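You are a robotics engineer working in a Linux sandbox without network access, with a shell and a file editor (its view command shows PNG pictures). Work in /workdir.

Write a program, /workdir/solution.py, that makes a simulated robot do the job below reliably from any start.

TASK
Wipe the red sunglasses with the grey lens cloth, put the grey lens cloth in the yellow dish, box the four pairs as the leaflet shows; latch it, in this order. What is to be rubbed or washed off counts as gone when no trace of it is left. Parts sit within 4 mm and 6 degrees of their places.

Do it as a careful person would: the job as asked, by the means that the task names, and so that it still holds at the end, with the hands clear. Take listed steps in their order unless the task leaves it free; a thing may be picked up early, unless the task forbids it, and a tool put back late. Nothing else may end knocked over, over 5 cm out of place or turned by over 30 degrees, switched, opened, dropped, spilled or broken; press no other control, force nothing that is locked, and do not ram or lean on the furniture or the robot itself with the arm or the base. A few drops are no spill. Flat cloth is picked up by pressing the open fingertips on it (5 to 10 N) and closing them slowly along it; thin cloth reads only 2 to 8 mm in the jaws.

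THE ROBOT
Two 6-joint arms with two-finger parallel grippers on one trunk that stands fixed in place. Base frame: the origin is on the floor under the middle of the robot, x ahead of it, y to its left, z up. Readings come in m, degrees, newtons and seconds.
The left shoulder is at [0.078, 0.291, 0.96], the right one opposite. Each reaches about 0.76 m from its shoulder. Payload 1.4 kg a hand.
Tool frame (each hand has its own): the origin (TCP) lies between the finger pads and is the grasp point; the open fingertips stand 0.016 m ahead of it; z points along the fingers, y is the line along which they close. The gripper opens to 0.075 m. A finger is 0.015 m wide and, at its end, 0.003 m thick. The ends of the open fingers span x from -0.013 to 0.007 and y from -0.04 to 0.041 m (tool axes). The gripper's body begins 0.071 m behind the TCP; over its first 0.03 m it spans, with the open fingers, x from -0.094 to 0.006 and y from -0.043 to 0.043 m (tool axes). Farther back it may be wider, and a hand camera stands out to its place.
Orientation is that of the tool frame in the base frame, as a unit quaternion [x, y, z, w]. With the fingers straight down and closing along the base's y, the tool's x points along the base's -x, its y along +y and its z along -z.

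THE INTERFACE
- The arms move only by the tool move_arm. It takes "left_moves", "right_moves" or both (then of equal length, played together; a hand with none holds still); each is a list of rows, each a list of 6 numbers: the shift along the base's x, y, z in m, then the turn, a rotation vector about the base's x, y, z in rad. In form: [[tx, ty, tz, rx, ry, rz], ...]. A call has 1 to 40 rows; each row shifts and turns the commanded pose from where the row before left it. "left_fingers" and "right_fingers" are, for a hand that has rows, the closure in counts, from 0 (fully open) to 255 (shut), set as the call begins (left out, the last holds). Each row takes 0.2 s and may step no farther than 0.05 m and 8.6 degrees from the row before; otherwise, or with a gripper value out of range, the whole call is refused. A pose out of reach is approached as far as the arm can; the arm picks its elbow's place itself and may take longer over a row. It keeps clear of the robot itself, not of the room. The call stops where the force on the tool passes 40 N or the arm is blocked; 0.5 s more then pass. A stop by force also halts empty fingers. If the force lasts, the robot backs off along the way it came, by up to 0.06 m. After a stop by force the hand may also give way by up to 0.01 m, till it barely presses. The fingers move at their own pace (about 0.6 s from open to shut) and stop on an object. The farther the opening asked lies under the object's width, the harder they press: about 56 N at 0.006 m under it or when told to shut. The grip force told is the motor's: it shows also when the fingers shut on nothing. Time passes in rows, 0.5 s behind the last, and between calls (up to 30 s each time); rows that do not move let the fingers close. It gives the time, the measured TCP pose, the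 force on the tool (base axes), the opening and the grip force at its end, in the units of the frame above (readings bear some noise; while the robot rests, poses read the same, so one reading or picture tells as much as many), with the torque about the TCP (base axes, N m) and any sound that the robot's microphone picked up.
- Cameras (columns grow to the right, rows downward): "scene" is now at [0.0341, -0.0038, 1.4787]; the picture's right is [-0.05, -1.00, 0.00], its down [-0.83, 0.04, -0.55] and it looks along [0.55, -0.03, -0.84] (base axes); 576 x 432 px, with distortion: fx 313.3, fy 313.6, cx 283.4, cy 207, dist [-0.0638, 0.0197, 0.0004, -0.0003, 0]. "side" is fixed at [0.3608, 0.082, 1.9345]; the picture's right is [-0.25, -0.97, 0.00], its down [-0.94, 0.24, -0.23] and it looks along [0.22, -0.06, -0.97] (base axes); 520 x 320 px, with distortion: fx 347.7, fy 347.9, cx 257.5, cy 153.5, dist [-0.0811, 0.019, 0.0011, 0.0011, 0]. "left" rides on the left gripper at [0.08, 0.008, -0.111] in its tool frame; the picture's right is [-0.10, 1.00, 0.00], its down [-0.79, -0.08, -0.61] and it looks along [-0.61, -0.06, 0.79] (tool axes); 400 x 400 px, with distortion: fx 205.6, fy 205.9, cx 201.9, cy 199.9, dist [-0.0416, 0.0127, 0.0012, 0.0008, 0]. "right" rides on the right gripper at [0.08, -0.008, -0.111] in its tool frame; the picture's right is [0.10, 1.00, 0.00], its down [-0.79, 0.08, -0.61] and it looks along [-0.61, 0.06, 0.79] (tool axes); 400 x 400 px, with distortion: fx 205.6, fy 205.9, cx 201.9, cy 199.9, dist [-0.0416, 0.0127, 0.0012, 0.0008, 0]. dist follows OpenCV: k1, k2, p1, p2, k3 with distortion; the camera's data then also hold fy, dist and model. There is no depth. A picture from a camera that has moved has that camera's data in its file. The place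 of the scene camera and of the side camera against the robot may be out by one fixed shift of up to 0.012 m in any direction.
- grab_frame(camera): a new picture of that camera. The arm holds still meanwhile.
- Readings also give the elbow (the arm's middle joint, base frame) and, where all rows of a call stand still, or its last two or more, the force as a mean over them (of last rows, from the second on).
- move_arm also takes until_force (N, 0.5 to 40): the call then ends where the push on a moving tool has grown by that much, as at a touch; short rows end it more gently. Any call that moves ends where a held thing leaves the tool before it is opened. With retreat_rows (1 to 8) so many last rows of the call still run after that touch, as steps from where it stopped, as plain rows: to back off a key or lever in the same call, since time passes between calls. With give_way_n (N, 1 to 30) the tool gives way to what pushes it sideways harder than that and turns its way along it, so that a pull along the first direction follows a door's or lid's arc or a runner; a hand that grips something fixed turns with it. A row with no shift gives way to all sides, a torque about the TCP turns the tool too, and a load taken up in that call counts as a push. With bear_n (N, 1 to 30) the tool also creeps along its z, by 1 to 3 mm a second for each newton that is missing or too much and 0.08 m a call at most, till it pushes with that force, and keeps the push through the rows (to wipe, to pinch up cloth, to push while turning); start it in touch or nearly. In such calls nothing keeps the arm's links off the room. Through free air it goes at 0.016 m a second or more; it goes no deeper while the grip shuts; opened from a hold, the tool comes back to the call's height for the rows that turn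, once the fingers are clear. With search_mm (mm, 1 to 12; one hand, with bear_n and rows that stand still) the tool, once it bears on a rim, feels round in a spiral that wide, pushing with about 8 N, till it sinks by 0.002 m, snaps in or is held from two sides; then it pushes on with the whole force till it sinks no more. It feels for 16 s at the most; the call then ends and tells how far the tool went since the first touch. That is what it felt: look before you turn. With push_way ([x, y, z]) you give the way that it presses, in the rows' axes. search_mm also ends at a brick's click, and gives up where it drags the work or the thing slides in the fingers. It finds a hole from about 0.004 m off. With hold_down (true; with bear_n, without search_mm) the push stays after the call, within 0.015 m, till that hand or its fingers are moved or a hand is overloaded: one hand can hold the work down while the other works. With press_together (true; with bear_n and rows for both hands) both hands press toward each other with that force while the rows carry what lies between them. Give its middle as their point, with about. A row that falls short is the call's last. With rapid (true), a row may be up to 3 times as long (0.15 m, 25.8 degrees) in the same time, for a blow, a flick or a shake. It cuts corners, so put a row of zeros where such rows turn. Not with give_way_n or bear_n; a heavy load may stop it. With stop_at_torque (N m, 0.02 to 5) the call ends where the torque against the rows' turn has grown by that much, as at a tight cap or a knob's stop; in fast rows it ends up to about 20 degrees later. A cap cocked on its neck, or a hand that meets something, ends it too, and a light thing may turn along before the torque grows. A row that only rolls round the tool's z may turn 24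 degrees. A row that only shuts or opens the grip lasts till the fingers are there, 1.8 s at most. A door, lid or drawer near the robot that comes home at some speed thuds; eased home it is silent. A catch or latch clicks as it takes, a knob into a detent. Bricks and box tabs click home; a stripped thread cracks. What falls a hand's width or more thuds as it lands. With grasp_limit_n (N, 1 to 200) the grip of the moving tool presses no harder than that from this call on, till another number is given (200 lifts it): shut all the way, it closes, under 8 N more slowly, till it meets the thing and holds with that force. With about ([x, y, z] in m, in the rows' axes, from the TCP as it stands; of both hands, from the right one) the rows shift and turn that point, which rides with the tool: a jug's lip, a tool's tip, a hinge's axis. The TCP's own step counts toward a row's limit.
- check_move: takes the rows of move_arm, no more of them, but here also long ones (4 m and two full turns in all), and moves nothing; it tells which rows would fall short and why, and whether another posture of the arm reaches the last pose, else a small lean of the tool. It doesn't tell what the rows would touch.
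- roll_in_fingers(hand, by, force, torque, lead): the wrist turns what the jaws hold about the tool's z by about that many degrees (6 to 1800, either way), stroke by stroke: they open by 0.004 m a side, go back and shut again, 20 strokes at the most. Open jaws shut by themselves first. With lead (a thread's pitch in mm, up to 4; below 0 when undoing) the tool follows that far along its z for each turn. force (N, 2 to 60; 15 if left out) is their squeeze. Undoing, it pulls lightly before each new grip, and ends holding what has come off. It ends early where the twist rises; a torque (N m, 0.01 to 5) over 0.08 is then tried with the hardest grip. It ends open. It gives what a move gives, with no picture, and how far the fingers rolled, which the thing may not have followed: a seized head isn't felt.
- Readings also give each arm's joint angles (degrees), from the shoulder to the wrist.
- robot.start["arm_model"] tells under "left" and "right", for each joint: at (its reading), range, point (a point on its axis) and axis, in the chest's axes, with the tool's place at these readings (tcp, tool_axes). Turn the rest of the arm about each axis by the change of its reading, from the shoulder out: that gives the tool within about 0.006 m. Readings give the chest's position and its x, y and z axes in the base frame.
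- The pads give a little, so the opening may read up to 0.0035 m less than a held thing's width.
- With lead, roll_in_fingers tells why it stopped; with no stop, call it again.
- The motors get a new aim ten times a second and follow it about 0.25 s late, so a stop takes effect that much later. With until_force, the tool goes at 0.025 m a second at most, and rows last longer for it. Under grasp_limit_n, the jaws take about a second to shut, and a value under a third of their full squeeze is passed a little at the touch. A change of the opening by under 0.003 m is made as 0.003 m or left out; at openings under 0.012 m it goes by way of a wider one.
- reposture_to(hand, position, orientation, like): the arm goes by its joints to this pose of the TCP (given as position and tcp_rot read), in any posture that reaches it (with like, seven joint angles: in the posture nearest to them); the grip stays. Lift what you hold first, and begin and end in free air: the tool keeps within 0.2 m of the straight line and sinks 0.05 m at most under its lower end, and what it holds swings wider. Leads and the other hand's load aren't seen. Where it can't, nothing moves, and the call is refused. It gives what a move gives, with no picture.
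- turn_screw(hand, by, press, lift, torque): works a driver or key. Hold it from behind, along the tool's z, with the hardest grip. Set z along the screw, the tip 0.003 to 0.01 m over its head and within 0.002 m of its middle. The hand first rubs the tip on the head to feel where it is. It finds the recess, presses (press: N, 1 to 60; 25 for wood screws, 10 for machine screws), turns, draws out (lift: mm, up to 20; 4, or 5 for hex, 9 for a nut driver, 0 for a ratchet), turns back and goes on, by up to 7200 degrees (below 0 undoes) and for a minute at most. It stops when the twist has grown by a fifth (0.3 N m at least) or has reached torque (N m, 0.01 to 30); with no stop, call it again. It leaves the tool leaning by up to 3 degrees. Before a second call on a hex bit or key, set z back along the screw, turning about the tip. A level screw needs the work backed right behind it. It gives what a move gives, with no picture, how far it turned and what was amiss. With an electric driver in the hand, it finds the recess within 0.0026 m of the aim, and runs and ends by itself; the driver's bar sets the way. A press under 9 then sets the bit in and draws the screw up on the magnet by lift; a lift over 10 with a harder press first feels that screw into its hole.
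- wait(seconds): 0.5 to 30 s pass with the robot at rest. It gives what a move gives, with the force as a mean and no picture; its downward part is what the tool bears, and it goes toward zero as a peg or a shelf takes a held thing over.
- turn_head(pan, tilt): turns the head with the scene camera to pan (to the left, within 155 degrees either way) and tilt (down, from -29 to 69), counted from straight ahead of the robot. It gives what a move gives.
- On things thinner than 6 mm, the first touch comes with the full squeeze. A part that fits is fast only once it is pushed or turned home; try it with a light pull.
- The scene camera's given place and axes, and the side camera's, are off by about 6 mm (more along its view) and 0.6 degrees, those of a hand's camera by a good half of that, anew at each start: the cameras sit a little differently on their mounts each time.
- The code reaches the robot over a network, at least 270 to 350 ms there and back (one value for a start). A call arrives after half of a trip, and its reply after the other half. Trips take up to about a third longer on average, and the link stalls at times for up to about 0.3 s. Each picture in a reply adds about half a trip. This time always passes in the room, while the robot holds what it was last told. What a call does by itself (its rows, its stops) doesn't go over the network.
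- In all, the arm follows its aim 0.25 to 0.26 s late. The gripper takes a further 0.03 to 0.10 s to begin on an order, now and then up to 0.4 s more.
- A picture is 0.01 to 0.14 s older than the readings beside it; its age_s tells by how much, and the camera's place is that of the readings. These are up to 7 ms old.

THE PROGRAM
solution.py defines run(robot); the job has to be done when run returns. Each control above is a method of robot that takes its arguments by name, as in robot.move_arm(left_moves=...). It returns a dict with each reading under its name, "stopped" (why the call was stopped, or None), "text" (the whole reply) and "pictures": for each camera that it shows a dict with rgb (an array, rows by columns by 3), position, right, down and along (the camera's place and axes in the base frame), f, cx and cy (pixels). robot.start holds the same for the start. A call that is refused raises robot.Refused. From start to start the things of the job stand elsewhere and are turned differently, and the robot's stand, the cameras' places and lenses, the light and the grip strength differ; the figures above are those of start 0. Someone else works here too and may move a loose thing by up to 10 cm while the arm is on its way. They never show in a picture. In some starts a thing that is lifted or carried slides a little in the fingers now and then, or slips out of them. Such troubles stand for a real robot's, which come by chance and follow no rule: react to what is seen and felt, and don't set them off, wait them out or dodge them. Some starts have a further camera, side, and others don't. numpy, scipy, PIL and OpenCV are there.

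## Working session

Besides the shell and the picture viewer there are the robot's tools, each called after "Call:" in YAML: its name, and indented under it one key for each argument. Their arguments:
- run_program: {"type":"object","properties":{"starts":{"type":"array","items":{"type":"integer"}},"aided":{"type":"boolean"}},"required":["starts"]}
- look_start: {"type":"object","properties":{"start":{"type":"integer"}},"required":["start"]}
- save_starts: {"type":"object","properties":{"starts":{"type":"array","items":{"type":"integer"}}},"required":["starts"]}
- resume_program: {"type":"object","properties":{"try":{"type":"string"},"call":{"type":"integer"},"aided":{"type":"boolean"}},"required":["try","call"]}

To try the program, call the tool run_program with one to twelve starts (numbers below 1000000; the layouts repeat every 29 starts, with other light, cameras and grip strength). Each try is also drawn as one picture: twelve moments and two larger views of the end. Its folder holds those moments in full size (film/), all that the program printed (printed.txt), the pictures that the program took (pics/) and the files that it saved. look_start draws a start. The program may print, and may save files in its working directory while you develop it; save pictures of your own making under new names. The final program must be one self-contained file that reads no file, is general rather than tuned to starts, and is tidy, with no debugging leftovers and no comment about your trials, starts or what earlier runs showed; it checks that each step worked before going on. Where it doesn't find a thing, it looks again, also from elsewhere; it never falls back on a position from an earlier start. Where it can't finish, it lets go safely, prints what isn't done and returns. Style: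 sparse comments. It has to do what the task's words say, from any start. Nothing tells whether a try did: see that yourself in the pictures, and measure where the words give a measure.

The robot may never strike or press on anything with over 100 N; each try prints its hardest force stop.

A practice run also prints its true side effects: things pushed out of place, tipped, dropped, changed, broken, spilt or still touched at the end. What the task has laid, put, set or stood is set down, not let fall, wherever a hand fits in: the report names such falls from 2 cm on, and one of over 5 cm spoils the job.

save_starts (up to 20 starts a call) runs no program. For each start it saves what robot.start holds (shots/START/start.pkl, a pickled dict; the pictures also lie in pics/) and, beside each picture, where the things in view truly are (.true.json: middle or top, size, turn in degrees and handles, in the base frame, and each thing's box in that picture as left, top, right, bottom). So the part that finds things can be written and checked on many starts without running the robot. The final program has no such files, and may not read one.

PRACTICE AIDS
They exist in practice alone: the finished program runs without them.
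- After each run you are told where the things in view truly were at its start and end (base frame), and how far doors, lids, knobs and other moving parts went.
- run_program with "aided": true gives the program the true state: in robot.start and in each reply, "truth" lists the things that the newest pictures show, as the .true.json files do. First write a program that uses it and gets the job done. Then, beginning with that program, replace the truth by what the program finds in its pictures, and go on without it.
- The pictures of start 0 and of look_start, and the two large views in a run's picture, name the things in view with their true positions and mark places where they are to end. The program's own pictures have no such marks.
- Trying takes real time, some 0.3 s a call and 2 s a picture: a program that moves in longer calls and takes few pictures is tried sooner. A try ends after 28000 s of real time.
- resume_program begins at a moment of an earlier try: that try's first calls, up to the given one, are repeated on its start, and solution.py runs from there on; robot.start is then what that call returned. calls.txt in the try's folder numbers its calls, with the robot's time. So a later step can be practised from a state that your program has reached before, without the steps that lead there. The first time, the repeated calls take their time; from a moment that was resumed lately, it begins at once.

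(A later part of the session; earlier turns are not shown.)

```bash
cd /workdir && cat src/b_view.py src/c_models.py
```

```text
class View:
    """A picture with its lens; poses passed in are those of a thing in the camera's frame."""

    def __init__(self, picture):
        axes = np.array([picture["right"], picture["down"], picture["along"]]).T
        self.pose = pose(picture["position"], Rotation.from_matrix(axes).as_matrix())
        self.focal = np.array([picture["f"], picture.get("fy", picture["f"])])
        self.centre = np.array([picture["cx"], picture["cy"]])
        self.dist = np.array(picture.get("dist", np.zeros(5)), float)
        self.rgb = cv2.GaussianBlur(np.asarray(picture["rgb"], np.float32), (0, 0), 0.6)
        self.free = np.ones(self.rgb.shape[:2], np.float32)

    def project(self, points):
        depth = np.maximum(points[..., 2], 0.01)
        x, y = np.clip(points[..., 0] / depth, -2, 2), np.clip(points[..., 1] / depth, -2, 2)
        k1, k2, p1, p2, k3 = self.dist
        r = x * x + y * y
        s = 1 + r * (k1 + r * (k2 + r * k3))
        bent = np.stack([x * s + 2 * p1 * x * y + p2 * (r + 2 * x * x), y * s + p1 * (r + 2 * y * y) + 2 * p2 * x * y], -1)
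        return bent * self.focal + self.centre

    def rays(self, pixels):
        flat = ((np.asarray(pixels, float) - self.centre) / self.focal).reshape(-1, 1, 2)
        flat = cv2.undistortPoints(flat, np.eye(3), self.dist)[:, 0]
        return np.c_[flat, np.ones(len(flat))]

    def on_plane(self, pixels, height):
        rays = self.rays(pixels) @ self.pose[:3, :3].T
        return self.pose[:3, 3] + rays * (height - self.pose[2, 3]) / rays[:, 2:]


def sample(image, pixels):
    flat = np.asarray(pixels, np.float32).reshape(-1, pixels.shape[-2], 2)
    values = cv2.remap(image, flat[..., 0], flat[..., 1], cv2.INTER_LINEAR)
    return values.reshape(pixels.shape[:-1] + image.shape[2:])


def unit(v):
    return v / (np.linalg.norm(v, axis=-1, keepdims=True) + 1e-12)


def nudge(v):
    return pose(v[:3], rot(v[3:6]))


def flat(v):
    return shift(*v[:3]) @ pose(R=rot(UP * v[3]))


def strip(a, b, inward, tone, count):
    """Rows of point, direction, inward direction and colour weights along a straight edge."""
    a, b = np.array(a, float), np.array(b, float)
    s = (np.arange(count)[:, None] + 0.8) / (count + 0.6)
    return np.c_[a + s * (b - a), np.tile(np.r_[unit(b - a), inward, tone], (count, 1))]


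def moved(T, edges):
    return np.c_[apply(T, edges[:, :3]), edges[:, 3:6] @ T[:3, :3].T, edges[:, 6:9] @ T[:3, :3].T, edges[:, 9:]]


def in_sight(points, eye, blocks):
    way = eye - points
    t = (blocks.reshape(1, -1, 2, 3) - (points + 0.0005 * unit(way))[:, None, None]) / (way[:, None, None] + 1e-12)
    enter, leave = t.min(2).max(-1), t.max(2).min(-1)
    return ~((enter < leave) & (leave > 0) & (enter < 1)).any(1)


def find_edges(view, edges, reach, masked=True):
    """Searches across each edge for the step up into its colour."""
    at = view.project(edges[:, :3])
    along = unit(view.project(edges[:, :3] + 0.001 * edges[:, 3:6]) - at)
    normal = np.c_[-along[:, 1], along[:, 0]]
    normal *= np.sign(((view.project(edges[:, :3] + 0.001 * edges[:, 6:9]) - at) * normal).sum(1))[:, None]
    offsets = np.arange(-reach - 1.5, reach + 1.6, 0.5)
    pixels = at[:, None] + offsets[:, None] * normal[:, None]
    level = (sample(view.rgb, pixels) * edges[:, None, 9:12]).sum(-1)
    free = sample(view.free if masked else np.ones_like(view.free), pixels) > 0.99
    step, offsets = (level[:, 4:] - level[:, :-4]) * (free[:, 4:] & free[:, :-4]), offsets[2:-2]
    peaks = step[:, 1:-1] * ((step[:, 1:-1] >= step[:, :-2]) & (step[:, 1:-1] >= step[:, 2:]))
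    k = 1 + (peaks * (1 - 0.4 * (offsets[1:-1] / reach) ** 2)).argmax(1)
    a, b, c = (step[np.arange(len(k)), k + i] for i in (-1, 0, 1))
    offset = offsets[k] + 0.25 * (a - c) / np.minimum(a - 2 * b + c, -1e-6)
    shown = free[:, free.shape[1] // 2] & (edges[:, 2] > 0.02)
    found = shown & (b > 5) & (b >= np.maximum(a, c)) & (np.minimum(a, c) > 0)
    return shown, found, at + offset[:, None] * normal, normal


class Fit:
    """Robust fit of the numbers that place a model's edges, under a Gaussian prior."""

    def __init__(self, view, model, mean, cov, reaches, start=None, visible=None, masked=True):
        x, info = np.array(mean if start is None else start, float), np.linalg.inv(cov)
        for reach in reaches:
            edges = model(x)
            shown, found, target, normal = find_edges(view, edges, reach, masked)
            if visible:
                shown &= visible(x)
            found &= shown

            def misfit(x):
                return ((view.project(model(x)[found, :3]) - target[found]) * normal[found]).sum(1)

            r = misfit(x)
            J = np.array([(misfit(x + 1e-5 * e) - r) / 1e-5 for e in np.eye(len(x))]).T
            step = np.zeros(len(x))
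            for scale in np.geomspace(reach / 2, reach / 4, 6):
                weighted = J.T / (1 + ((r + J @ step) / scale) ** 2) ** 2
                step = -np.linalg.solve(weighted @ J + info, weighted @ r + info @ (x - mean))
            x = x + step
        self.x, self.cov, self.shown = x, np.linalg.inv(weighted @ J + info), shown
        self.good = found.copy()
        self.good[found] = np.abs(r + J @ step) < 1
        self.count, self.share = self.good.sum(), self.good.sum() / max(shown.sum(), 1)


def likeliest(view, model, mean, cov, shown):
    """A start for a fit: draws from the prior, bred toward the most contrast along the edges."""
    edges = model(mean)
    shown = shown & (sample(view.free, view.project(edges[:, :3])) > 0.5) & (edges[:, 2] > 0.02)
    if not shown.any():
        return mean
    edges, root = edges[shown], np.linalg.cholesky(cov)
    at = view.project(edges[:, :3])
    inward = unit(view.project(edges[:, :3] + 0.001 * edges[:, 6:9]) - at)
    J = np.array([(view.project(model(mean + 0.01 * e)[shown, :3]) - at) / 0.01 for e in root.T])
    random = np.random.default_rng(0)
    draws = np.r_[np.zeros((1, len(mean))), random.normal(size=(3000, len(mean)))]
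    for blur in (4, 3, 2, 1.5):
        image = cv2.GaussianBlur(view.rgb, (0, 0), blur)
        pixels = at + np.tensordot(draws, J, 1)
        step = ((sample(image, pixels + blur * inward) - sample(image, pixels - blur * inward)) * edges[:, 9:]).sum(-1)
        score = (np.clip(step / 20, -0.3, 1) * sample(view.free, pixels)).sum(1) - 0.1 * (draws ** 2).sum(1)
        best = draws[np.argsort(-score)[:40]]
        a, b, c = best[random.integers(40, size=(3, 800))]
        draws = np.r_[best, a + 0.5 * (b - c)]
    return mean + root @ best[0]


TONES = {"red": (1, -1, 0), "white": (1, 0.3, -0.3), "orange": (0.8, 0.2, -1), "green": (-1, 1.3, -0.3),
         "brown": (0.9, 0, -1), "pale": (0, 0, 1), "dark": (-0.25, -0.35, -0.4)}
HUES = {"red": (1.0, -0.05), "orange": (0.53, -0.85), "green": (-0.75, -0.66), "yellow": (0.08, -1.0)}
SLOTS = {"red": -0.069, "white": -0.023, "orange": 0.023, "green": 0.069}
BOX_X, BOX_Y, BOX_TOP, BOX_FLOOR, BOX_INSIDE = 0.0965, 0.088, 0.0308, 0.0056, 0.0822
BOARD_X, BOARD_Y, BOARD_THICK = 0.1034, 0.45, 0.005
FINGER_BACK = np.array([[7.1, 2.2, 12.4], [7.9, 6.6, -15.3], [8.6, 13.9, -35.1], [8.2, 20.4, -49.6], [8.8, 21.4, -53.9]]) / 1000
FINGER_FIN = np.array([[-2.7, 0, 15.7], [-15.9, 0, 1.9], [-26.5, 0, -14.9], [-41.1, 0, -37.7]]) / 1000
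SHAPES = {
    "red": dict(rim=(41.3, 22.8, 30.7, 20.9, 3.3, -0.8, 2.9, 0.2), wrap=(-8.4, 0.6, 4.2, 0.5), gauge=(1.6, 0.4),
                bridge=(-8.5, 31.6, 34.2, 2.2), temple=(6.6, 76.8, 30.6, 98.0, -1.3, -2.6, 133.2, -5.4, -26.3)),
    "white": dict(rim=(41.4, 22.2, 30.2, 21.2, 3.4, -0.6, 3.2, 0.7), wrap=(-8.9, 2.8, 2.8, 0.5), gauge=(1.5, 0.6),
                  bridge=(-8.4, 32.0, 33.8, 2.4), temple=(6.6, 76.8, 30.6, 98.0, -1.3, -2.6, 133.2, -5.4, -26.3)),
    "orange": dict(rim=(35.4, 22.2, 25.6, 20.6, 2.4, -1.4, 3.5, 0.2), wrap=(-6.4, 2.8, 1.2, 0.4), gauge=(1.7, 0.4),
                   bridge=(-6.3, 32.3, 32.3, 2.0), temple=(4.6, 65.4, 30.9, 98.6, -1.1, -2.7, 129.8, -5.2, -25.5)),
    "green": dict(rim=(41.2, 22.1, 30.6, 20.2, 3.4, -2.3, 4.5, 1.0), wrap=(-8.7, 1.2, 3.8, 0.6), gauge=(1.5, 0.5),
                  bridge=(-8.0, 31.5, 40.4, 1.9), temple=(6.6, 76.8, 30.6, 98.0, -1.3, -2.6, 133.2, -5.4, -26.3)),
}


def finger_edges(width):
    edges = []
    for s in (-1, 1):
        back, fin = ((line + [0, width / 2, 0]) * [1, s, 1] for line in (FINGER_BACK, FINGER_FIN))
        edges += [strip(a, b, [0, -s, 0], TONES["dark"], n) for a, b, n in zip(back, back[1:], (10, 8, 8, 4))]
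        edges += [strip(a, b, [0, s, 0], TONES["dark"], n) for a, b, n in zip(fin, fin[1:], (4, 10, 8))]
        edges.append(strip(back[0] - [0, s * 0.0014, 0], back[0] - [0, s * 0.0008, 0], -UP, TONES["dark"], 3))
    return np.concatenate(edges)


def box_edges():
    X, Y, top, floor = BOX_X, BOX_Y, BOX_TOP, BOX_FLOOR
    brown, edges = TONES["brown"], []
    for s in (-1, 1):
        inside, outside = s * BOX_INSIDE, s * Y
        for colour, x in SLOTS.items():
            tone = TONES["pale" if colour == "white" else colour]
            edges += [strip([x + s * 0.016, -0.04, floor], [x + s * 0.016, 0.04, floor], [-s, 0, 0], tone, 10),
                      strip([x - 0.016, s * 0.04, floor], [x + 0.016, s * 0.04, floor], [0, -s, 0], tone, 5),
                      strip([x - 0.014, outside, top], [x + 0.014, outside, top], [0, -s, 0], tone, 5),
                      strip([x - 0.014, inside, 0.0096], [x + 0.014, inside, 0.0096], UP, tone, 3)]
            for end in (x - 0.014, x + 0.014):
                inward = [np.sign(x - end), 0, 0]
                edges += [strip([end, outside, top], [end, inside, top], inward, tone, 2),
                          strip([end, inside, 0.03], [end, inside, 0.014], inward, tone, 3)]
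        edges += [strip([s * 0.093, -0.08, top], [s * 0.093, 0.08, top], [s, 0, 0], brown, 12),
                  strip([-0.088, outside, 0.0005], [0.088, outside, 0.0005], UP, brown, 12)]
    edges.append(strip([-X, -0.08, 0.0007], [-X, 0.08, 0.0007], UP, brown, 16))
    return np.concatenate(edges)


def board_edges(eye):
    X, Y, pale = BOARD_X, BOARD_Y, TONES["pale"]
    low = -BOARD_THICK if eye[0] < -X else 0
    edges = [strip([-X, -Y, low], [-X, Y, low], [1, 0, 0], pale, 70)]
    for s in (-1, 1):
        edges += [strip([X, s * 0.1, 0], [X, s * Y, 0], [-1, 0, 0], pale, 25),
                  strip([-X, s * Y, 0], [X, s * Y, 0], [0, -s, 0], pale, 12)]
    return np.concatenate(edges)


BOX_EDGES = box_edges()
BOX_WALLS = np.array([[x - 0.002, -BOX_Y, 0, x + 0.002, BOX_Y, 0.0305] for x in (-0.0945, 0.0945)]
                     + [[-BOX_X, y - 0.002, 0, BOX_X, y + 0.002, 0.0305] for y in (-0.086, 0.086)]
                     + [[x - 0.001, -BOX_Y, 0, x + 0.001, BOX_Y, 0.029] for x in (-0.046, 0, 0.046)]
                     + [[0.1, -BOX_Y, 0.02, 0.13, BOX_Y, 0.2]])
```

```bash
cd /workdir && cat src/d_scene.py src/e_pair.py
```

```text
class Scene:
    """Kalman filter over the box, the board under it and the errors of both arms."""

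    def __init__(self, arms):
        self.arms, n = arms, len(arms[0].flaw)
        self.part = {arm.side: slice(7 + i * n, 7 + (i + 1) * n) for i, arm in enumerate(arms)}
        self.x, self.cov = np.zeros(7 + 2 * n), np.eye(7 + 2 * n)

    def assume(self, indices, values, spreads):
        self.x[indices] = values
        self.cov[indices, :] = self.cov[:, indices] = 0
        self.cov[indices, indices] = np.square(spreads)

    @property
    def box(self):
        return flat(self.x[:4])

    @property
    def board(self):
        return flat(self.x[[4, 5, 2, 6]])

    def update(self, arm, view):
        A = np.zeros((13, len(self.x)))
        A[:6, self.part[arm.side]] = arm.flaws(arm.q)
        A[6:, :7] = np.eye(7)
        mean = A @ self.x
        cov = A @ self.cov @ A.T + np.diag([0.0004] * 3 + [0.002] * 3 + [1e-5] * 7) ** 2
        board = board_edges(apply(inv(self.board), view.pose[:3, 3]))

        def camera(x):
            return displaced(arm.reading, x) @ arm.mount

        def world(x):
            return np.r_[moved(flat(x[6:10]), BOX_EDGES), moved(flat(x[[10, 11, 8, 12]]), board)]

        def model(x):
            return moved(inv(camera(x)), world(x))

        def visible(x):
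            T = inv(flat(x[6:10]))
            return in_sight(apply(T, world(x)[:, :3]), apply(T, camera(x)[:3, 3]), BOX_WALLS)

        start = likeliest(view, model, mean, cov, visible(mean))
        fit = Fit(view, model, mean, cov, (8, 5, 3, 2), start, visible)
        gain = self.cov @ A.T @ np.linalg.inv(cov)
        if fit.count >= 15 and fit.share > 0.35:
            self.x = self.x + gain @ (fit.x - mean)
            self.cov = self.cov - gain @ (cov - fit.cov) @ gain.T
            view.pose = camera(fit.x)
            for each in self.arms:
                each.flaw = self.x[self.part[each.side]]
        else:
            view.pose = camera(mean)
        fit.edges, fit.surprise = model(fit.x), fit.x - mean
        return fit

    def register(self, view):
        """Corrects the place of a fixed camera by the box and the board that it shows."""
        board = board_edges(apply(inv(self.board), view.pose[:3, 3]))
        edges = np.r_[moved(self.box, BOX_EDGES), moved(self.board, board)]
        shown = in_sight(apply(inv(self.box), edges[:, :3]), apply(inv(self.box), view.pose[:3, 3]), BOX_WALLS)
        mean, cov, given = np.zeros(6), np.diag([0.01, 0.01, 0.012, 0.01, 0.01, 0.01]) ** 2, view.pose

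        def model(x):
            return moved(inv(given @ nudge(x)), edges[shown])

        fit = Fit(view, model, mean, cov, (4, 3, 2), likeliest(view, model, mean, cov, True))
        view.pose = given @ nudge(fit.x)
        fit.edges = model(fit.x)
        return fit


def mask(view, points):
    """Shuts out the part of the picture that these points, in the base frame, span."""
    points = apply(inv(view.pose), points)
    if (points[:, 2] > 0.02).all():
        cv2.fillConvexPoly(view.free, cv2.convexHull(np.round(view.project(points)).astype(np.int32)), 0)


def corners(block):
    return np.array([[x, y, z] for x in block[0::3] for y in block[1::3] for z in block[2::3]])


def mask_gripper(view, mount, width):
    T = inv(mount)
    body = np.array([[x, y, z] for x in (-0.09, 0.01) for y in (-0.062, 0.062) for z in (-0.056, -0.09)])
    parts = [body] + [(np.r_[FINGER_BACK, FINGER_FIN] + [0, width / 2, 0]) * [1, s, 1] for s in (-1, 1)]
    for points in parts:
        hull = cv2.convexHull(np.round(view.project(apply(T, points))).astype(np.int32))
        cv2.fillConvexPoly(view.free, hull, 0)
    view.free[int(view.project(apply(T, [0, 0, -0.085]))[1]):] = 0
    view.free = cv2.erode(view.free, np.ones((5, 5), np.uint8))


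def fit_mount(view, arm):
    """The camera's true place on the gripper, from the outline of the open fingers."""
    given, edges = inv(arm.reading) @ view.pose, finger_edges(arm.width)
    mean, cov = np.zeros(6), np.diag([0.0025, 0.0025, 0.004, 0.004, 0.004, 0.004]) ** 2

    def model(x):
        return moved(inv(given @ nudge(x)), edges)

    fit = Fit(view, model, mean, cov, (4, 3, 2), likeliest(view, model, mean, cov, True))
    return given @ nudge(fit.x), fit.count


def tube(points, thick, tall):
    """Rows of middle, half span, half thickness and half height along a bent rod."""
    points = np.array(points, float)
    ones = np.ones(len(points) - 1)
    return np.c_[(points[1:] + points[:-1]) / 2, np.diff(points, axis=0) / 2, thick * ones, tall * ones] / 1000


def rim_line(shape, count=28):
    y0, z0, wide, high, square, skew, taper, flatten = shape["rim"]
    angle = np.linspace(0, 2 * np.pi, count + 1)
    c, s = np.cos(angle), np.sin(angle)
    r = (np.abs(c) ** (square + flatten * s) + np.abs(s) ** (square + flatten * s)) ** (-1 / (square + flatten * s))
    y, z = y0 + (wide + taper * r * s) * r * c + skew * r * s, z0 + high * r * s
    front, slope, bow, lean = shape["wrap"]
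    return np.c_[front + slope * y / 50 + bow * (y / 50) ** 2 + lean * r * s, y, z]


def frame_tubes(shape, folds):
    """The front and both temples; folds are the angles of the temple on the -y and the +y side."""
    rim, (thick, brow) = rim_line(shape), shape["gauge"]
    gauge = thick + brow * np.clip((rim[1:, 2] + rim[:-1, 2] - 50) / 34, 0, 1)
    x, low, high, bar = shape["bridge"]
    rows = [tube(np.linspace([x, -7, z], [x, 7, z], 4), bar, bar) for z in (low, high)]
    rows += [tube(rim * [1, s, 1], gauge, gauge) for s in (-1, 1)]
    hinge, bend, tip = np.reshape(shape["temple"], (3, 3))
    line = np.r_[np.linspace([4, 0, 0], bend, 17), np.linspace(bend, tip, 7)[1:]]
    for s, fold in zip((-1, 1), folds):
        rows.append(tube((hinge + line @ rot(-UP * fold).T) * [1, s, 1], np.r_[[1.1] * 16, [1.7] * 6], np.linspace(2.9, 1.8, 22)))
    return np.concatenate(rows)


def outline(tubes, T, tone):
    """The two edges that each tube shows to a camera in whose frame the tubes have the pose T."""
    along, size = unit(tubes[:, 3:6]), tubes[:, [6, 6, 7]]
    across = unit(np.cross(along, tubes[:, :3] - inv(T)[:3, 3]))
    out, tones = size * unit(size * across), np.tile(tone, (len(tubes), 1))
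    return moved(T, np.r_[np.c_[tubes[:, :3] + out, along, -across, tones], np.c_[tubes[:, :3] - out, along, across, tones]])


def uncovered(view, edges, tubes, T):
    """Which edges have none of the tubes right beside them in the picture."""
    at = view.project(edges[:, :3])
    probe = at - 1.5 * unit(view.project(edges[:, :3] + 0.001 * edges[:, 6:9]) - at)
    a, b = (view.project(apply(T, tubes[:, :3] + s * tubes[:, 3:6])) for s in (-1, 1))
    sides = view.project(outline(tubes, T, UP)[:, :3]).reshape(2, -1, 2)
    way = probe[:, None] - a
    s = np.clip((way * (b - a)).sum(-1) / (((b - a) ** 2).sum(-1) + 1e-9), 0, 1)
    distance = np.linalg.norm(way - s[..., None] * (b - a), axis=-1)
    return (distance > np.linalg.norm(sides[0] - sides[1], axis=1) / 2).all(1)


def stain(view, colour, size=31):
    """Where the picture is of this colour against its surroundings."""
    around = cv2.medianBlur(view.rgb.astype(np.uint8), size)
    level = np.log(view.rgb + 8) - np.log(around + 8.0)
    chroma = level[..., [0, 2]] - level[..., 1:2]
    if colour == "white":
        return (level.min(-1) > 0.1) & (level[..., 1] > 0.2) & (np.abs(chroma).max(-1) < 0.25)
    a, b = HUES[colour]
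    return chroma @ [a, b] - 2 * np.abs(chroma @ [-b, a]) > 0.12


def scan(view, marks, centre, spans, step=0.008):
    """The level pose (x, y, z, yaw) near centre that lays coloured marks best on their colours, and its mean miss."""
    maps = {c: cv2.distanceTransform((~stain(view, c)).astype(np.uint8), cv2.DIST_L2, 3) for c in marks}
    T = inv(view.pose).astype(np.float32)

    def mesh(spans, step):
        axes = [np.arange(-span, span + 1e-6, pace) for span, pace in zip(spans, (step, step, 10 * step))]
        return np.stack(np.meshgrid(axes[0], axes[1], [0], axes[2]), -1).reshape(-1, 4)

    def misses(poses, cap):
        total = []
        for colour, points in marks.items():
            spot = np.exp(1j * poses[:, 3:]) * (points[:, 0] + 1j * points[:, 1])
            world = np.stack([spot.real, spot.imag, 0 * spot.real + points[:, 2]], -1) + poses[:, None, :3]
            pixels = view.project(world.astype(np.float32) @ T[:3, :3].T + T[:3, 3])
            total.append(np.where(sample(view.free, pixels) > 0.99, np.minimum(sample(maps[colour], pixels) / cap, 1), 0.6))
        return np.concatenate(total, axis=1).mean(1)

    poses = np.array([centre])
    for spans, step, cap in ((spans, step, 8), ((step, step, 10 * step), step / 4, 3)):
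        poses = (poses[:6, None] + mesh(spans, step)).reshape(-1, 4)
        cost = np.concatenate([misses(poses[i:i + 4000], cap) for i in range(0, len(poses), 4000)])
        poses = poses[np.argsort(cost)]
    return poses[0], cost.min()


def box_marks():
    return {colour: np.array([[x + 0.008, y, BOX_FLOOR] for y in np.linspace(-0.036, 0.036, 5)]
                             + [[x + dx, y, BOX_TOP] for dx in (-0.01, 0.01) for y in (-0.085, 0.085)])
            for colour, x in SLOTS.items()}


class Pair:
    """A pair of sunglasses: where it stands or how it is held, and how far its temples are folded."""

    def __init__(self, colour):
        self.colour, self.shape = colour, SHAPES[colour]
        self.pose, self.in_hand, self.folds = None, None, np.zeros(2)
        self.bridge = np.array([self.shape["bridge"][0], 0, self.shape["bridge"][2]]) / 1000

    def tubes(self):
        return frame_tubes(self.shape, self.folds)

    def fit(self, view, guess, spreads, blocks=None):
        """Fits the pose, as a nudge about the bridge, and both folds."""
        centre, tone = pose(self.bridge), TONES[self.colour]
        mean, cov = np.r_[np.zeros(6), self.folds], np.diag(spreads) ** 2

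        def place(x):
            return guess @ centre @ nudge(x) @ inv(centre)

        def model(x):
            return outline(frame_tubes(self.shape, x[6:]), inv(view.pose) @ place(x), tone)

        def visible(x):
            edges = model(x)
            clear = uncovered(view, edges, frame_tubes(self.shape, x[6:]), inv(view.pose) @ place(x))
            if blocks is not None:
                T = inv(blocks) @ view.pose
                clear &= in_sight(apply(T, edges[:, :3]), T[:3, 3], BOX_WALLS)
            return clear

        fit = Fit(view, model, mean, cov, (6, 4, 3, 2), likeliest(view, model, mean, cov, visible(mean)), visible)
        fit.pose, fit.folds, fit.edges = place(fit.x), fit.x[6:], model(fit.x)
        return fit
```

```bash
cd /workdir && cat src/f_job.py src/dev.py exp/t3.py exp/t4.py
```

```text
class Job:
    def __init__(self, robot):
        self.robot = robot
        self.left, self.right = self.arms = Arm(robot, "left"), Arm(robot, "right")
        self.left.other, self.right.other = self.right, self.left
        self.scene = Scene(self.arms)
        self.pairs = {colour: Pair(colour) for colour in ("green", "orange", "white", "red")}

    def picture(self, camera):
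        return View(self.robot.grab_frame(camera=camera)["pictures"][camera])

    def look(self, arm, update=True):
        view = self.picture(arm.side)
        mask_gripper(view, arm.mount, arm.width)
        view.pose = arm.tcp @ arm.mount
        if update:
            fit = self.scene.update(arm, view)
            show(self, view, fit, 'scene')  #D
        return view

    def vantage(self, arm, target, distance, yaw=0.0, pitch=0):
        """The steepest pose in reach from which the hand's camera sees the target beside its fingers."""
        for lean in range(pitch, 70, 3):
            goal = hand(target, yaw, lean) @ pose(-np.array([0.08, 0, -0.111]) - distance * np.array([-0.28, 0, 0.96]))
            q, miss = arm.solve(goal, READY)
            if miss < 0.001 and q[2] > np.radians(50) and q[3] < np.radians(78):
                return goal
        raise Failed("the %s hand can't look at %s" % (arm.side, np.round(target, 2)))

    def park(self, arm):
        arm.go(hand([0.28, arm.sign * 0.36, 0.97]), speed=0.2, hold=4)

    def survey(self):
        for arm in self.arms:
            self.park(arm)
        place, miss = scan(self.picture("scene"), box_marks(), [0.48, 0, 0.75, 0], [0.16, 0.28, 0.56])
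        P('box scan', place, miss)  #D
        self.scene.assume([0, 1, 2, 3], place, [0.012, 0.012, 0.012, 0.03])
        self.scene.assume([4, 5, 6], place[[0, 1, 3]], [0.012, 0.012, 0.03])
        for arm in self.arms:
            s, shots = arm.sign, []
            for goal in (hand([0, s * 0.05, 0.15], -s * 20, 25), hand([-0.01, 0, 0.10], -s * 90, 30)):
                arm.go(self.scene.box @ goal, hold=5)
                view = self.picture(arm.side)
                shots.append(fit_mount(view, arm))
                P('mount', shots[-1][1], mm(shots[-1][0][:3, 3]))  #D
                arm.mount = max(shots, key=lambda shot: shot[1])[0]
                mask_gripper(view, arm.mount, arm.width)
                fit = self.scene.update(arm, view)
                show(self, view, fit, 'scene')  #D
            self.sweep(arm)

    def spot(self, pair, view, side):
        centre = self.scene.x[:4] + [-0.05, side * 0.29, 0, 0]
        place, miss = scan(view, {pair.colour: pair.tubes()[::2, :3]}, centre, [0.12, 0.2, 0.64])
        fit = pair.fit(view, flat(place), LYING)
        show(self, view, fit, 'spot %s %.2f' % (pair.colour, miss), pair)  #D
        if fit.share > 0.45 and fit.count > 50:
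            pair.pose = fit.pose

    def sweep(self, arm):
        arm.go(self.scene.box @ hand([-0.05, arm.sign * 0.28, 0.15], 0, 3), hold=5)
        view = self.look(arm)
        for block in ([-BOX_X, -BOX_Y, 0, BOX_X, BOX_Y, BOX_TOP], BOX_WALLS[-1]):
            mask(view, apply(self.scene.box, corners(block)))
        for pair in self.pairs.values():
            if pair.pose is None:
                self.spot(pair, view, arm.sign)

    def take(self, pair):
        arm = self.left if apply(inv(self.scene.box), pair.pose[:3, 3])[1] > 0 else self.right
        s = arm.sign
        grasp = hand(pair.bridge + [0, s * 0.006, 0.003], -s * 90, 30)
        arm.go(self.vantage(arm, apply(pair.pose, [0.03, 0, 0.03]), 0.2), hold=5, width=OPEN)
        view = self.look(arm)
        fit = pair.fit(view, flat([*pair.pose[:2, 3], self.scene.x[2], rotvec(pair.pose)[2]]), LYING)
        show(self, view, fit, 'near', pair)  #D
        pair.pose = fit.pose
        arm.go(shift(z=0.07) @ pair.pose @ grasp, shift(z=0.03) @ pair.pose @ grasp, width=0.03)
        arm.go(pair.pose @ grasp, within=0.0015, speed=0.06)
        P('grasp err', err(fit.pose @ grasp, arm.tcp))  #D
        arm.grip(0, hold=6, grasp_limit_n=25)
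        P('width', arm.width)  #D
        pair.in_hand, arm.held = inv(arm.tcp) @ fit.pose, pair
        arm.go(shift(z=0.06) @ arm.tcp, speed=0.08)
        self.check_hold(arm, HELD)
        return arm

    def check_hold(self, arm, spreads):
        pair, view = arm.held, self.look(arm)
        fit = pair.fit(view, view.pose @ inv(arm.mount) @ pair.in_hand, spreads, self.scene.box)
        in_hand = arm.mount @ inv(view.pose) @ fit.pose
        show(self, view, fit, 'held', pair)  #D
        P('   in hand change', err(inv(pair.in_hand), inv(in_hand)))  #D
        pair.in_hand = in_hand

    def inspect(self, pusher, pair, spreads):
        holder = pusher.other
        view = self.look(pusher, False)
        fit = pair.fit(view, pair.pose, spreads)
        show(self, view, fit, 'inspect', pair)  #D
        P('    ', err(pair.pose, fit.pose))  #D
        pair.pose, pair.folds = fit.pose, fit.folds

    def fold(self, holder):
        pair, pusher, s = holder.held, holder.other, holder.sign
        holder.go(hand([0.34, s * 0.15, 1.0], -s * 80, 45, -s * 20), hand([0.30, -s * 0.01, 1.12], -s * 92, 90, -s * 83), hold=5)
        pair.pose = holder.tcp @ pair.in_hand
        lean = turn("x", -s * 42) @ turn("y", -10) @ turn("z", 180)
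        hinge = np.array(pair.shape["temple"][:3]) / 1000

        def at(side, degrees, back=0.0, off=0.0):
            p = (hinge + rot(-UP * np.radians(degrees)) @ [0.047, 0.008 + off, -0.004]) * [1, side, 1]
            spin = side * (80 - 0.45 * degrees if side == s else 20 - 0.22 * degrees)
            return pair.pose @ pose(p) @ lean @ turn("z", spin) @ shift(z=-back)

        watch = pair.pose @ shift(0.085, 0, 0.03) @ lean @ shift(z=-0.08)
        pusher.go(watch @ shift(z=-0.06), watch, hold=5, width=0)
        self.inspect(pusher, pair, [0.005] * 3 + [0.05] * 5)
        for k, side, shut in ((1, 1, 88), (0, -1, 84)):
            pusher.go(at(side, 0, 0.07, 0.02), at(side, 0, 0, 0.02), speed=0.1)
            pusher.go(*(at(side, a) for a in np.linspace(0, shut + 5, 8)), speed=0.06)
            P('pushed', err(at(side, shut + 5), pusher.tcp), pusher.force, holder.force)  #D
            pusher.go(at(side, shut, 0, 0.02), at(side, shut, 0.07, 0.03), watch, speed=0.1, hold=5)
            pair.folds[k] = np.radians(shut)
            self.inspect(pusher, pair, [0.003] * 3 + [0.04] * 3 + [0.1, 0.1])
        pusher.go(watch @ shift(z=-0.06), hand([0.28, -s * 0.36, 0.97]), speed=0.2)

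    def least_tilt(self, arm, goal):
        """The least forward tilt of a pair in its slot with which the arm reaches and its wrist clears the lid."""
        lid = inv(self.scene.box @ pose(LID_PIVOT) @ turn("y", 10))
        for tilt in range(25):
            q, miss = arm.solve(goal(tilt), np.radians([30, 50, 70, 40, 60, arm.sign * 50]))
            if miss < 0.001 and q[2] > np.radians(45) and apply(lid @ goal(tilt), arm.bulge(q))[:, 0].max() < -0.011:
                return tilt
        raise Failed("a slot is out of reach")

    def stow(self, arm):
        pair, s = arm.held, arm.sign

        def above(height, tilt):
            foot = shift(SLOTS[pair.colour] - 0.0025 + FOOT, 0, BOX_FLOOR + height)
            return self.scene.box @ foot @ turn("y", -tilt) @ shift(-FOOT) @ inv(pair.in_hand)

        tilt = self.least_tilt(arm, lambda tilt: above(0, tilt))
        P('tilt', tilt)  #D
        arm.go(hand([0.32, s * 0.08, 1.02], -s * 90, 55, -s * 30), self.scene.box @ shift(-0.02, s * 0.17, 0.09) @ inv(pair.in_hand), hold=5)
        self.check_hold(arm, SLIPPED)
        arm.go(above(0.07, tilt + 4), above(0.035, tilt + 2), hold=5)
        self.look(arm)
        arm.go(above(0.012, tilt), speed=0.05, within=0.002, hold=4)
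        self.look(arm)
        arm.go(above(0.003, tilt), speed=0.03, within=0.0012)
        P('above', err(above(0.003, tilt), arm.tcp))  #D
        arm.go(above(-0.001, tilt), speed=0.02)
        self.picture(arm.side)  #D
        P('down', err(above(0, tilt), arm.tcp), truth(self, pair.colour))  #D
        arm.grip(arm.width + 0.009, hold=4)
        pair.pose, arm.held = above(0, 0) @ pair.in_hand, None
        if tilt > 6:
            arm.go(displaced(arm.tcp, [0.0006 * tilt, 0, 0.002, 0, -0.004 * tilt, 0]), speed=0.02)
        arm.go(displaced(arm.tcp, [0, 0, 0.05, 0, -0.05, 0]), speed=0.05, hold=0)
        arm.go(self.vantage(arm, apply(pair.pose, pair.bridge), 0.19, -s * 15), width=OPEN, hold=5)
        view = self.look(arm)
        fit = pair.fit(view, pair.pose, [0.003, 0.003, 0.001, 0.01, 0.08, 0.04, 0.03, 0.03], self.scene.box)
        show(self, view, fit, 'stowed', pair)  #D


LYING = [0.004, 0.004, 0.0005, 0.003, 0.003, 0.04, 0.03, 0.03]
HELD = [0.002, 0.002, 0.002, 0.04, 0.06, 0.03, 0.03, 0.03]
SLIPPED = [0.0005, 0.002, 0.002, 0.05, 0.006, 0.01, 0.03, 0.03]
LID_PIVOT = (0.098, 0, 0.032)
FOOT = -0.004
READY = np.radians([20, 40, 80, 40, 90, 0])


import pickle, time, os, copy, traceback
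np.set_printoptions(precision=4, suppress=True, linewidth=200)
_OUT = open('out.txt', 'w')
def P(*a): print(*a, file=_OUT, flush=True)
def mm(v): return (np.asarray(v) * 1000).round(1)
def err(A, B):
    e = gap(A, B); return '%s mm %s deg' % (mm(e[:3]), np.degrees(e[3:]).round(1))
class Spy:
    def __init__(s, r, n0=0):
        s.r = r; s.start = r.start; s.Refused = r.Refused; s.n = n0; s.log = [dict(r.start, n=n0, call='start')]; s.truth = {}; s.job = None
        s.see(r.start)
        if 'left_position' not in s.start: s.start = dict(s.start, **s.wait(seconds=0.5))
        if 'arm_model' not in s.start: s.start = dict(s.start, arm_model=pickle.load(open('/workdir/shots/0/start.pkl', 'rb'))['arm_model'])
    def see(s, r):
        for t in r.get('truth') or []: s.truth[t['name']] = dict(t, n=s.n)
    def __getattr__(s, name):
        if name.startswith('_'): raise AttributeError(name)
        def f(**k):
            r = getattr(s.r, name)(**k); s.n += 1
            s.log.append(dict(r, n=s.n, call=name, args=k)); s.see(r)
            for c, p in (r.get('pictures') or {}).items():
                cv2.imwrite('p%04d_%s.png' % (s.n, c), p['rgb'][:, :, ::-1]); p['n'] = s.n
            ex = [l for l in r['text'].split('\n') if l and not l.startswith(('left_', 'right_', 'chest', 'head', 'clock')) and 'joints allow' not in l]
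            if name != 'grab_frame' and (ex or r.get('stopped')): P('   !', s.n, name, r.get('stopped'), *ex)
            return r
        return f
    def __reduce__(s): return (int, ())
    def dump(s): pickle.dump(s.log, open('log.pkl', 'wb'))
class _Pk(pickle.Pickler):
    def persistent_id(s, o):
        if isinstance(o, type) and _G.get(o.__name__) is o and o.__module__ == _Pk.__module__: return o.__name__
class _Up(pickle.Unpickler):
    def persistent_load(s, n): return _G[n]
_G = globals()
def keep(spy, obj, name):
    _Pk(open('state_%s.pkl' % name, 'wb')).dump((spy.n, obj)); P('== state', name, 'call', spy.n)
def show(job, view, fit, tag, pair=None):
    r = job.robot; s = 2
    im = cv2.resize(np.clip(view.rgb, 0, 255).astype(np.uint8)[:, :, ::-1], None, fx=s, fy=s, interpolation=cv2.INTER_CUBIC)
    im = (255 * (im / 255.) ** .7).astype(np.uint8)
    for (u, v), g, sh in zip(view.project(fit.edges[:, :3]), fit.good, fit.shown):
        if sh: cv2.circle(im, (int((u + .5) * s), int((v + .5) * s)), 1, (0, 255, 0) if g else (255, 0, 255), -1)
    cv2.imwrite('f%04d_%s.jpg' % (r.n, '_'.join(tag.split()[:2])), im)
    o = '%d %s %d/%.2f' % (r.n, tag, fit.count, fit.share)
    if hasattr(fit, 'surprise'): o += ' surprise %s %s box %s' % (mm(fit.surprise[:3]), np.degrees(fit.surprise[3:6]).round(1), job.scene.x[:4])
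    if pair:
        T = inv(job.scene.box) @ fit.pose
        o += ' %s rel box %s %s folds %s' % (pair.colour, mm(T[:3, 3]), np.degrees(rotvec(T)).round(1), np.degrees(fit.folds).round())
        o += ' | ' + truth(job, pair.colour)
    P(o)
def truth(job, c):
    t = job.robot.truth; g = t.get(c + ' sunglasses'); b = t.get('sunglasses box')
    if not g or not b: return ''
    return 'TRUE(%d) %s yaw %.1f tilt %s folds %s' % (g['n'] - job.robot.n, mm(np.array(g['centre']) - b['centre'] + [0, 0, .016]), g['yaw'] + 90, g['tilt'], [(t.get('%s sunglasses %s temple' % (c, k)) or {}).get('now') for k in ('left', 'right')])
def resume(robot, path):
    n, job = _Up(open('/workdir/runs/' + path, 'rb')).load(); r = Spy(robot, n)
    job.robot = job.left.robot = job.right.robot = r
    return r, job
def lidtruth(job):
    t = job.robot.truth; n = job.robot.n
    return ' '.join('%s(%d) %s' % (k.split()[-1], t[k]['n'] - n, t[k].get('now', (t[k]['centre'], t[k].get('yaw'), t[k].get('tilt')))) for k in ('sunglasses box lid', 'brass clasp', 'sunglasses box', 'padded display board') if k in t)
def run(robot):
    r=Spy(robot)
    try:
        J=Job(r); J.survey(); J.park(J.left); keep(r,J,'surveyed')
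        for p in J.pairs.values():
            A=J.take(p); J.fold(A); keep(r,J,'folded_'+p.colour); J.stow(A); J.park(A)
            keep(r,J,'stowed_'+p.colour)
        J.picture('scene')
    except Exception: P(traceback.format_exc())
    finally: r.dump()
def run(robot):
    r,J=resume(robot,'025_start13/state_stowed_red.pkl')
    try:
        A=J.right; s=-1
        def at(a,out=0.0):
            return J.scene.box@pose(LID_PIVOT)@turn('y',a)@shift(-.15,s*(.088+out),.0135)@turn('z',-s*0)@hand([0,0,0],-s*90,85)
        for a in(100,75,50,25,12): P(a,*[np.degrees(x).round(2) for x in A.solve(at(a),READY)])
        def at(a,out=0.0):
            L=J.scene.box@pose(LID_PIVOT)@turn('y',a)@shift(-.15,s*(.088+out),.0135)@hand([0,0,0],-s*90,85)
            return displaced(L,[0,0,0,0,0,s*.35])
        A.go(at(100,.06),width=.055,hold=5); J.look(A)
        A.go(at(100),speed=.05,within=.003); J.picture(A.side)
        for a in(92,84,76,68,60,50):
            A.go(at(a),speed=.05); J.picture('scene'); P(a,err(at(a),A.tcp),A.force,lidtruth(J))
        A.go(at(56),speed=.05); J.picture('scene'); P('back',A.force,lidtruth(J)); J.picture(A.side)
        keep(r,J,'half')
    except Exception: P(traceback.format_exc())
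    finally: r.dump()
```

```bash
cd /workdir && ls runs/026_start13 runs/025_start13 | head -120; cat runs/026_start13/out.txt; cat exp/pick.py; cat tools/up.py; cat tools/meet.py; cat tools/replay.py; cat tools/lib.py
```

```text
runs/025_start13:
calls.txt
f0037_held.jpg
f0037_scene.jpg
f0039_scene.jpg
f0042_scene.jpg
f0055_scene.jpg
f0055_stowed.jpg
f0058_near.jpg
f0058_scene.jpg
f0064_held.jpg
f0064_scene.jpg
f0067_inspect.jpg
f0071_inspect.jpg
f0075_inspect.jpg
f0078_held.jpg
f0078_scene.jpg
f0080_scene.jpg
f0082_scene.jpg
f0094_scene.jpg
f0094_stowed.jpg
f0097_near.jpg
f0097_scene.jpg
f0103_held.jpg
f0103_scene.jpg
f0106_inspect.jpg
f0110_inspect.jpg
f0114_inspect.jpg
f0117_held.jpg
f0117_scene.jpg
f0119_scene.jpg
f0122_scene.jpg
f0129_scene.jpg
f0129_stowed.jpg
f0132_near.jpg
f0132_scene.jpg
f0137_held.jpg
f0137_scene.jpg
f0140_inspect.jpg
f0144_inspect.jpg
f0148_inspect.jpg
f0151_held.jpg
f0151_scene.jpg
f0153_scene.jpg
f0156_scene.jpg
f0164_scene.jpg
f0164_stowed.jpg
film
film.png
log.pkl
out.txt
p0037_right.png
p0039_right.png
p0042_right.png
p0050_right.png
p0055_right.png
p0058_left.png
p0064_left.png
p0067_right.png
p0071_right.png
p0075_right.png
p0078_left.png
p0080_left.png
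p0082_left.png
p0090_left.png
p0094_left.png
p0097_right.png
p0103_right.png
p0106_left.png
p0110_left.png
p0114_left.png
p0117_right.png
p0119_right.png
p0122_right.png
p0125_right.png
p0129_right.png
p0132_left.png
p0137_left.png
p0140_right.png
p0144_right.png
p0148_right.png
p0151_left.png
p0153_left.png
p0156_left.png
p0160_left.png
p0164_left.png
p0166_scene.png
pics
printed.txt
solution.py
state_folded_orange.pkl
state_folded_red.pkl
state_folded_white.pkl
state_stowed_orange.pkl
state_stowed_red.pkl
state_stowed_white.pkl

runs/026_start13:
calls.txt
f0167_scene.jpg
film
film.png
log.pkl
out.txt
p0167_right.png
p0174_right.png
p0176_scene.png
p0178_scene.png
p0180_scene.png
p0182_scene.png
p0184_scene.png
p0186_scene.png
p0188_scene.png
p0189_right.png
pics
printed.txt
solution.py
state_half.pkl
100 [  4.58 100.83  20.86 -37.8    4.86 115.14] 9.34
75 [ 5.09 66.05 54.53  5.29  4.86 37.86] 0.83
50 [ 5.84 50.42 83.43  3.96  4.86  1.18] 0.32
25 [  6.78  44.48 107.68 -22.03   5.91 -16.71] 0.0
12 [  7.25  46.25 115.82 -36.33   7.34 -25.28] 0.0
167 scene 36/0.62 surprise [-0.7 -0.3 -2.1] [ 0.   0.5 -0. ] box [0.4889 0.0002 0.7565 0.003 ]
92 [ -1.1   3.  -11.2] mm [-0.3  0.6  0.3] deg [ 6.2  0.  -2.7] lid(0) 99.5 clasp(0) 90.0 box(0) ([0.491, 0.009, 0.769], -86.0, 0) board(0) ([0.487, 0.0, 0.751], -90.0, 0)
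84 [-0.5 -1.6 -6.9] mm [-0.1  0.2 -0.1] deg [ 5.2  0.5 -2.5] lid(0) 99.5 clasp(0) 90.0 box(0) ([0.491, 0.009, 0.769], -86.0, 0) board(0) ([0.487, 0.0, 0.751], -90.0, 0)
76 [-1.7  3.7 -3.5] mm [-0.  -0.3  0.7] deg [ 6.1  0.4 -3.1] lid(0) 99.5 clasp(0) 90.0 box(0) ([0.491, 0.009, 0.769], -86.0, 0) board(0) ([0.487, 0.0, 0.751], -90.0, 0)
68 [ 0.3  0.8 -2.5] mm [0.1 1.  0.1] deg [ 5.7  0.1 -1. ] lid(0) 99.5 clasp(0) 90.0 box(0) ([0.491, 0.009, 0.769], -86.0, 0) board(0) ([0.487, 0.0, 0.751], -90.0, 0)
60 [-0.4 -1.  -0.8] mm [-0.   0.7  0.1] deg [ 4.5 -0.1 -2.5] lid(0) 99.5 clasp(0) 90.0 box(0) ([0.491, 0.009, 0.769], -86.0, 0) board(-2) ([0.487, 0.0, 0.751], -90.0, 0)
50 [-0.3  0.3 -1.2] mm [-0.   0.6  0.2] deg [ 4.2  1.1 -2.6] lid(0) 99.5 clasp(-2) 90.0 box(0) ([0.491, 0.009, 0.769], -86.0, 0) board(0) ([0.487, 0.0, 0.751], -90.0, 0)
back [-4.6 -0.3  1.3] lid(0) 99.5 clasp(0) 90.0 box(0) ([0.491, 0.009, 0.769], -86.0, 0) board(-2) ([0.487, 0.0, 0.751], -90.0, 0)
== state half call 189
def run(robot):
    r=Spy(robot)
    try:
        L,R=Arm(r,'left'),Arm(r,'right')
        A=R
        def H(x,y,z):
            d=np.hypot(x-0.06,y+0.3)
            return hand([x,y,z],np.degrees(np.arctan2(y+0.3,x-0.06)),max(30,(d-0.485)*245))
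        A.go(H(0.55,-0.2,0.9))
        x,y=XY
        A.go(H(x,y,0.79),width=0.024,within=0.002)
        A.go(H(x,y,0.762),speed=0.05)
        A.push([0,0,-5]); p=A.reading[:3,3]; F=A.force
        A.grip(0.013,hold=1);A.grip(0,hold=3)
        P('  ',r.n,p,F,A.reading[:3,3],A.force,A.width)
        A.go(H(x-0.02,y,0.85),speed=0.05); P(A.width)
        A.go(H(0.5,y,0.95),speed=0.08); print('XY',XY,A.width)
    finally: r.dump()
import sys,cv2,numpy as np
# up.py out scale gamma [crop x0,y0,x1,y1] cols files...
def load(f,scale=2,gamma=1.0,crop=None):
    im=cv2.imread(f)
    if crop: im=im[crop[1]:crop[3],crop[0]:crop[2]]
    im=cv2.resize(im,None,fx=scale,fy=scale,interpolation=cv2.INTER_CUBIC)
    return (255*(im/255.)**gamma).astype(np.uint8)
def grid(ims,cols,labels=None):
    h=max(i.shape[0] for i in ims); w=max(i.shape[1] for i in ims)
    rows=(len(ims)+cols-1)//cols
    out=np.zeros((h*rows,w*cols,3),np.uint8)
    for k,i in enumerate(ims):
        r,c=divmod(k,cols); out[r*h:r*h+i.shape[0],c*w:c*w+i.shape[1]]=i
        if labels: cv2.putText(out,str(labels[k]),(c*w+3,r*h+14),0,0.5,(0,255,255),1)
    return out
if __name__=='__main__':
    out,scale,gamma,crop,cols=sys.argv[1:6]
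    crop=None if crop=='-' else [int(x) for x in crop.split(',')]
    fs=sys.argv[6:]
    cv2.imwrite(out,grid([load(f,float(scale),float(gamma),crop) for f in fs],int(cols),[ '/'.join(x for x in f.split('/') if x not in('pics','shots','tries'))[-28:] for f in fs]))
from lib import *
import itertools
st=pickle.load(open('shots/0/start.pkl','rb'))
A={1:Arm(Fake(st),'left'),-1:Arm(Fake(st),'right')}
lo=np.array([-140,-70,15,-88,5,-118]);hi=np.array([160,110,172,88,175,118])
def sol(a,T):
    q,m=a.ik(T,np.radians([30,10,110,-20,50,0])); d=np.degrees(q); return d.round().astype(int),round(np.minimum(d-lo,hi-d).min() if m<1e-3 else -50)
s=1;res=[]
for x0,y0,z0,yaw,pitch,spin in itertools.product((.26,.3,.34),(-.04,0,.03),(1.05,1.12),(90,97,104),(70,80,90,100),(-100,-85,-70)):
    H=hand([x0,y0,z0],-s*yaw,pitch,s*spin); G=H@inv(hand([-.0085,s*.004,.037],-s*90,35))@turn('y',-4)
    q,m=sol(A[s],H)
    if m<12: continue
    r=[]
    for p,sp in[((.05,.10,.03),80),((.018,.03,.03),45),((.05,-.10,.03),-20),((.06,-.13,-.0),-20)]:
        r.append(sol(A[-s],G@shift(*p)@turn('x',-s*42)@turn('y',-10)@turn('z',180+sp)))
        if r[-1][1]<5: break
    res.append((min([m]+[k[1] for k in r]),x0,y0,z0,yaw,pitch,spin,q,*[k[0] for k in r]))
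for r in sorted(res,key=lambda r:-r[0])[:12]: print(*r)
# replay.py RUN : runs solution.py against the logged replies, in /tmp/replay
import sys,os,pickle,runpy,shutil
log=pickle.load(open(f'/workdir/runs/{sys.argv[1]}/log.pkl','rb'))
class End(BaseException): pass
class R:
    class Refused(Exception): pass
    start=log[0]; i=0
    def __getattr__(s,name):
        def f(**k):
            s.i+=1
            if s.i>=len(log) or log[s.i]['call']!=name: raise End('diverged at %d: %s'%(s.i,name))
            return log[s.i]
        return f
shutil.rmtree('/tmp/replay',ignore_errors=True); os.makedirs('/tmp/replay'); os.chdir('/tmp/replay')
g=runpy.run_path('/workdir/solution.py')
try: g['run'](R())
except End as e: print(e)
print(open('out.txt').read())
import sys,pickle,json,glob
sys.path.insert(0,'/workdir/tools')
for _f in sorted(glob.glob('/workdir/src/?_*.py')): exec(compile(open(_f).read(),_f,'exec'))
from up import grid
np.set_printoptions(precision=4,suppress=True,linewidth=200)
def mm(v): return (np.asarray(v)*1000).round(1)
def fmt(e): return '%s mm %s deg'%(mm(e[:3]),np.degrees(e[3:6]).round(2))
class Fake:
    def __init__(s,start):
        s.start=start
        if 'arm_model' not in start: s.start=dict(start,arm_model=pickle.load(open('/workdir/shots/0/start.pkl','rb'))['arm_model'])
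def frames(run):
    log=pickle.load(open(f'/workdir/runs/{run}/log.pkl','rb')); last=None; truth={}
    for e in log:
        if 'left_position' in e: last=e
        for t in e.get('truth') or []: truth[t['name']]=dict(t,n=e['n'])
        for c,p in (e.get('pictures') or {}).items():
            yield dict(n=e['n'],cam=c,pic=p,read=last,start=log[0],truth=dict(truth))
def canvas(rgb,s=2,g=0.7):
    im=cv2.resize(np.clip(rgb,0,255).astype(np.uint8)[:,:,::-1],None,fx=s,fy=s,interpolation=cv2.INTER_CUBIC)
    return (255*(im/255.)**g).astype(np.uint8)
def dots(im,uv,s=2,col=(0,255,0),r=0):
    for u,v in np.reshape(uv,(-1,2)):
        if np.isfinite(u+v) and abs(u)+abs(v)<1e4: cv2.circle(im,(int((u+.5)*s),int((v+.5)*s)),r,col,-1)
```

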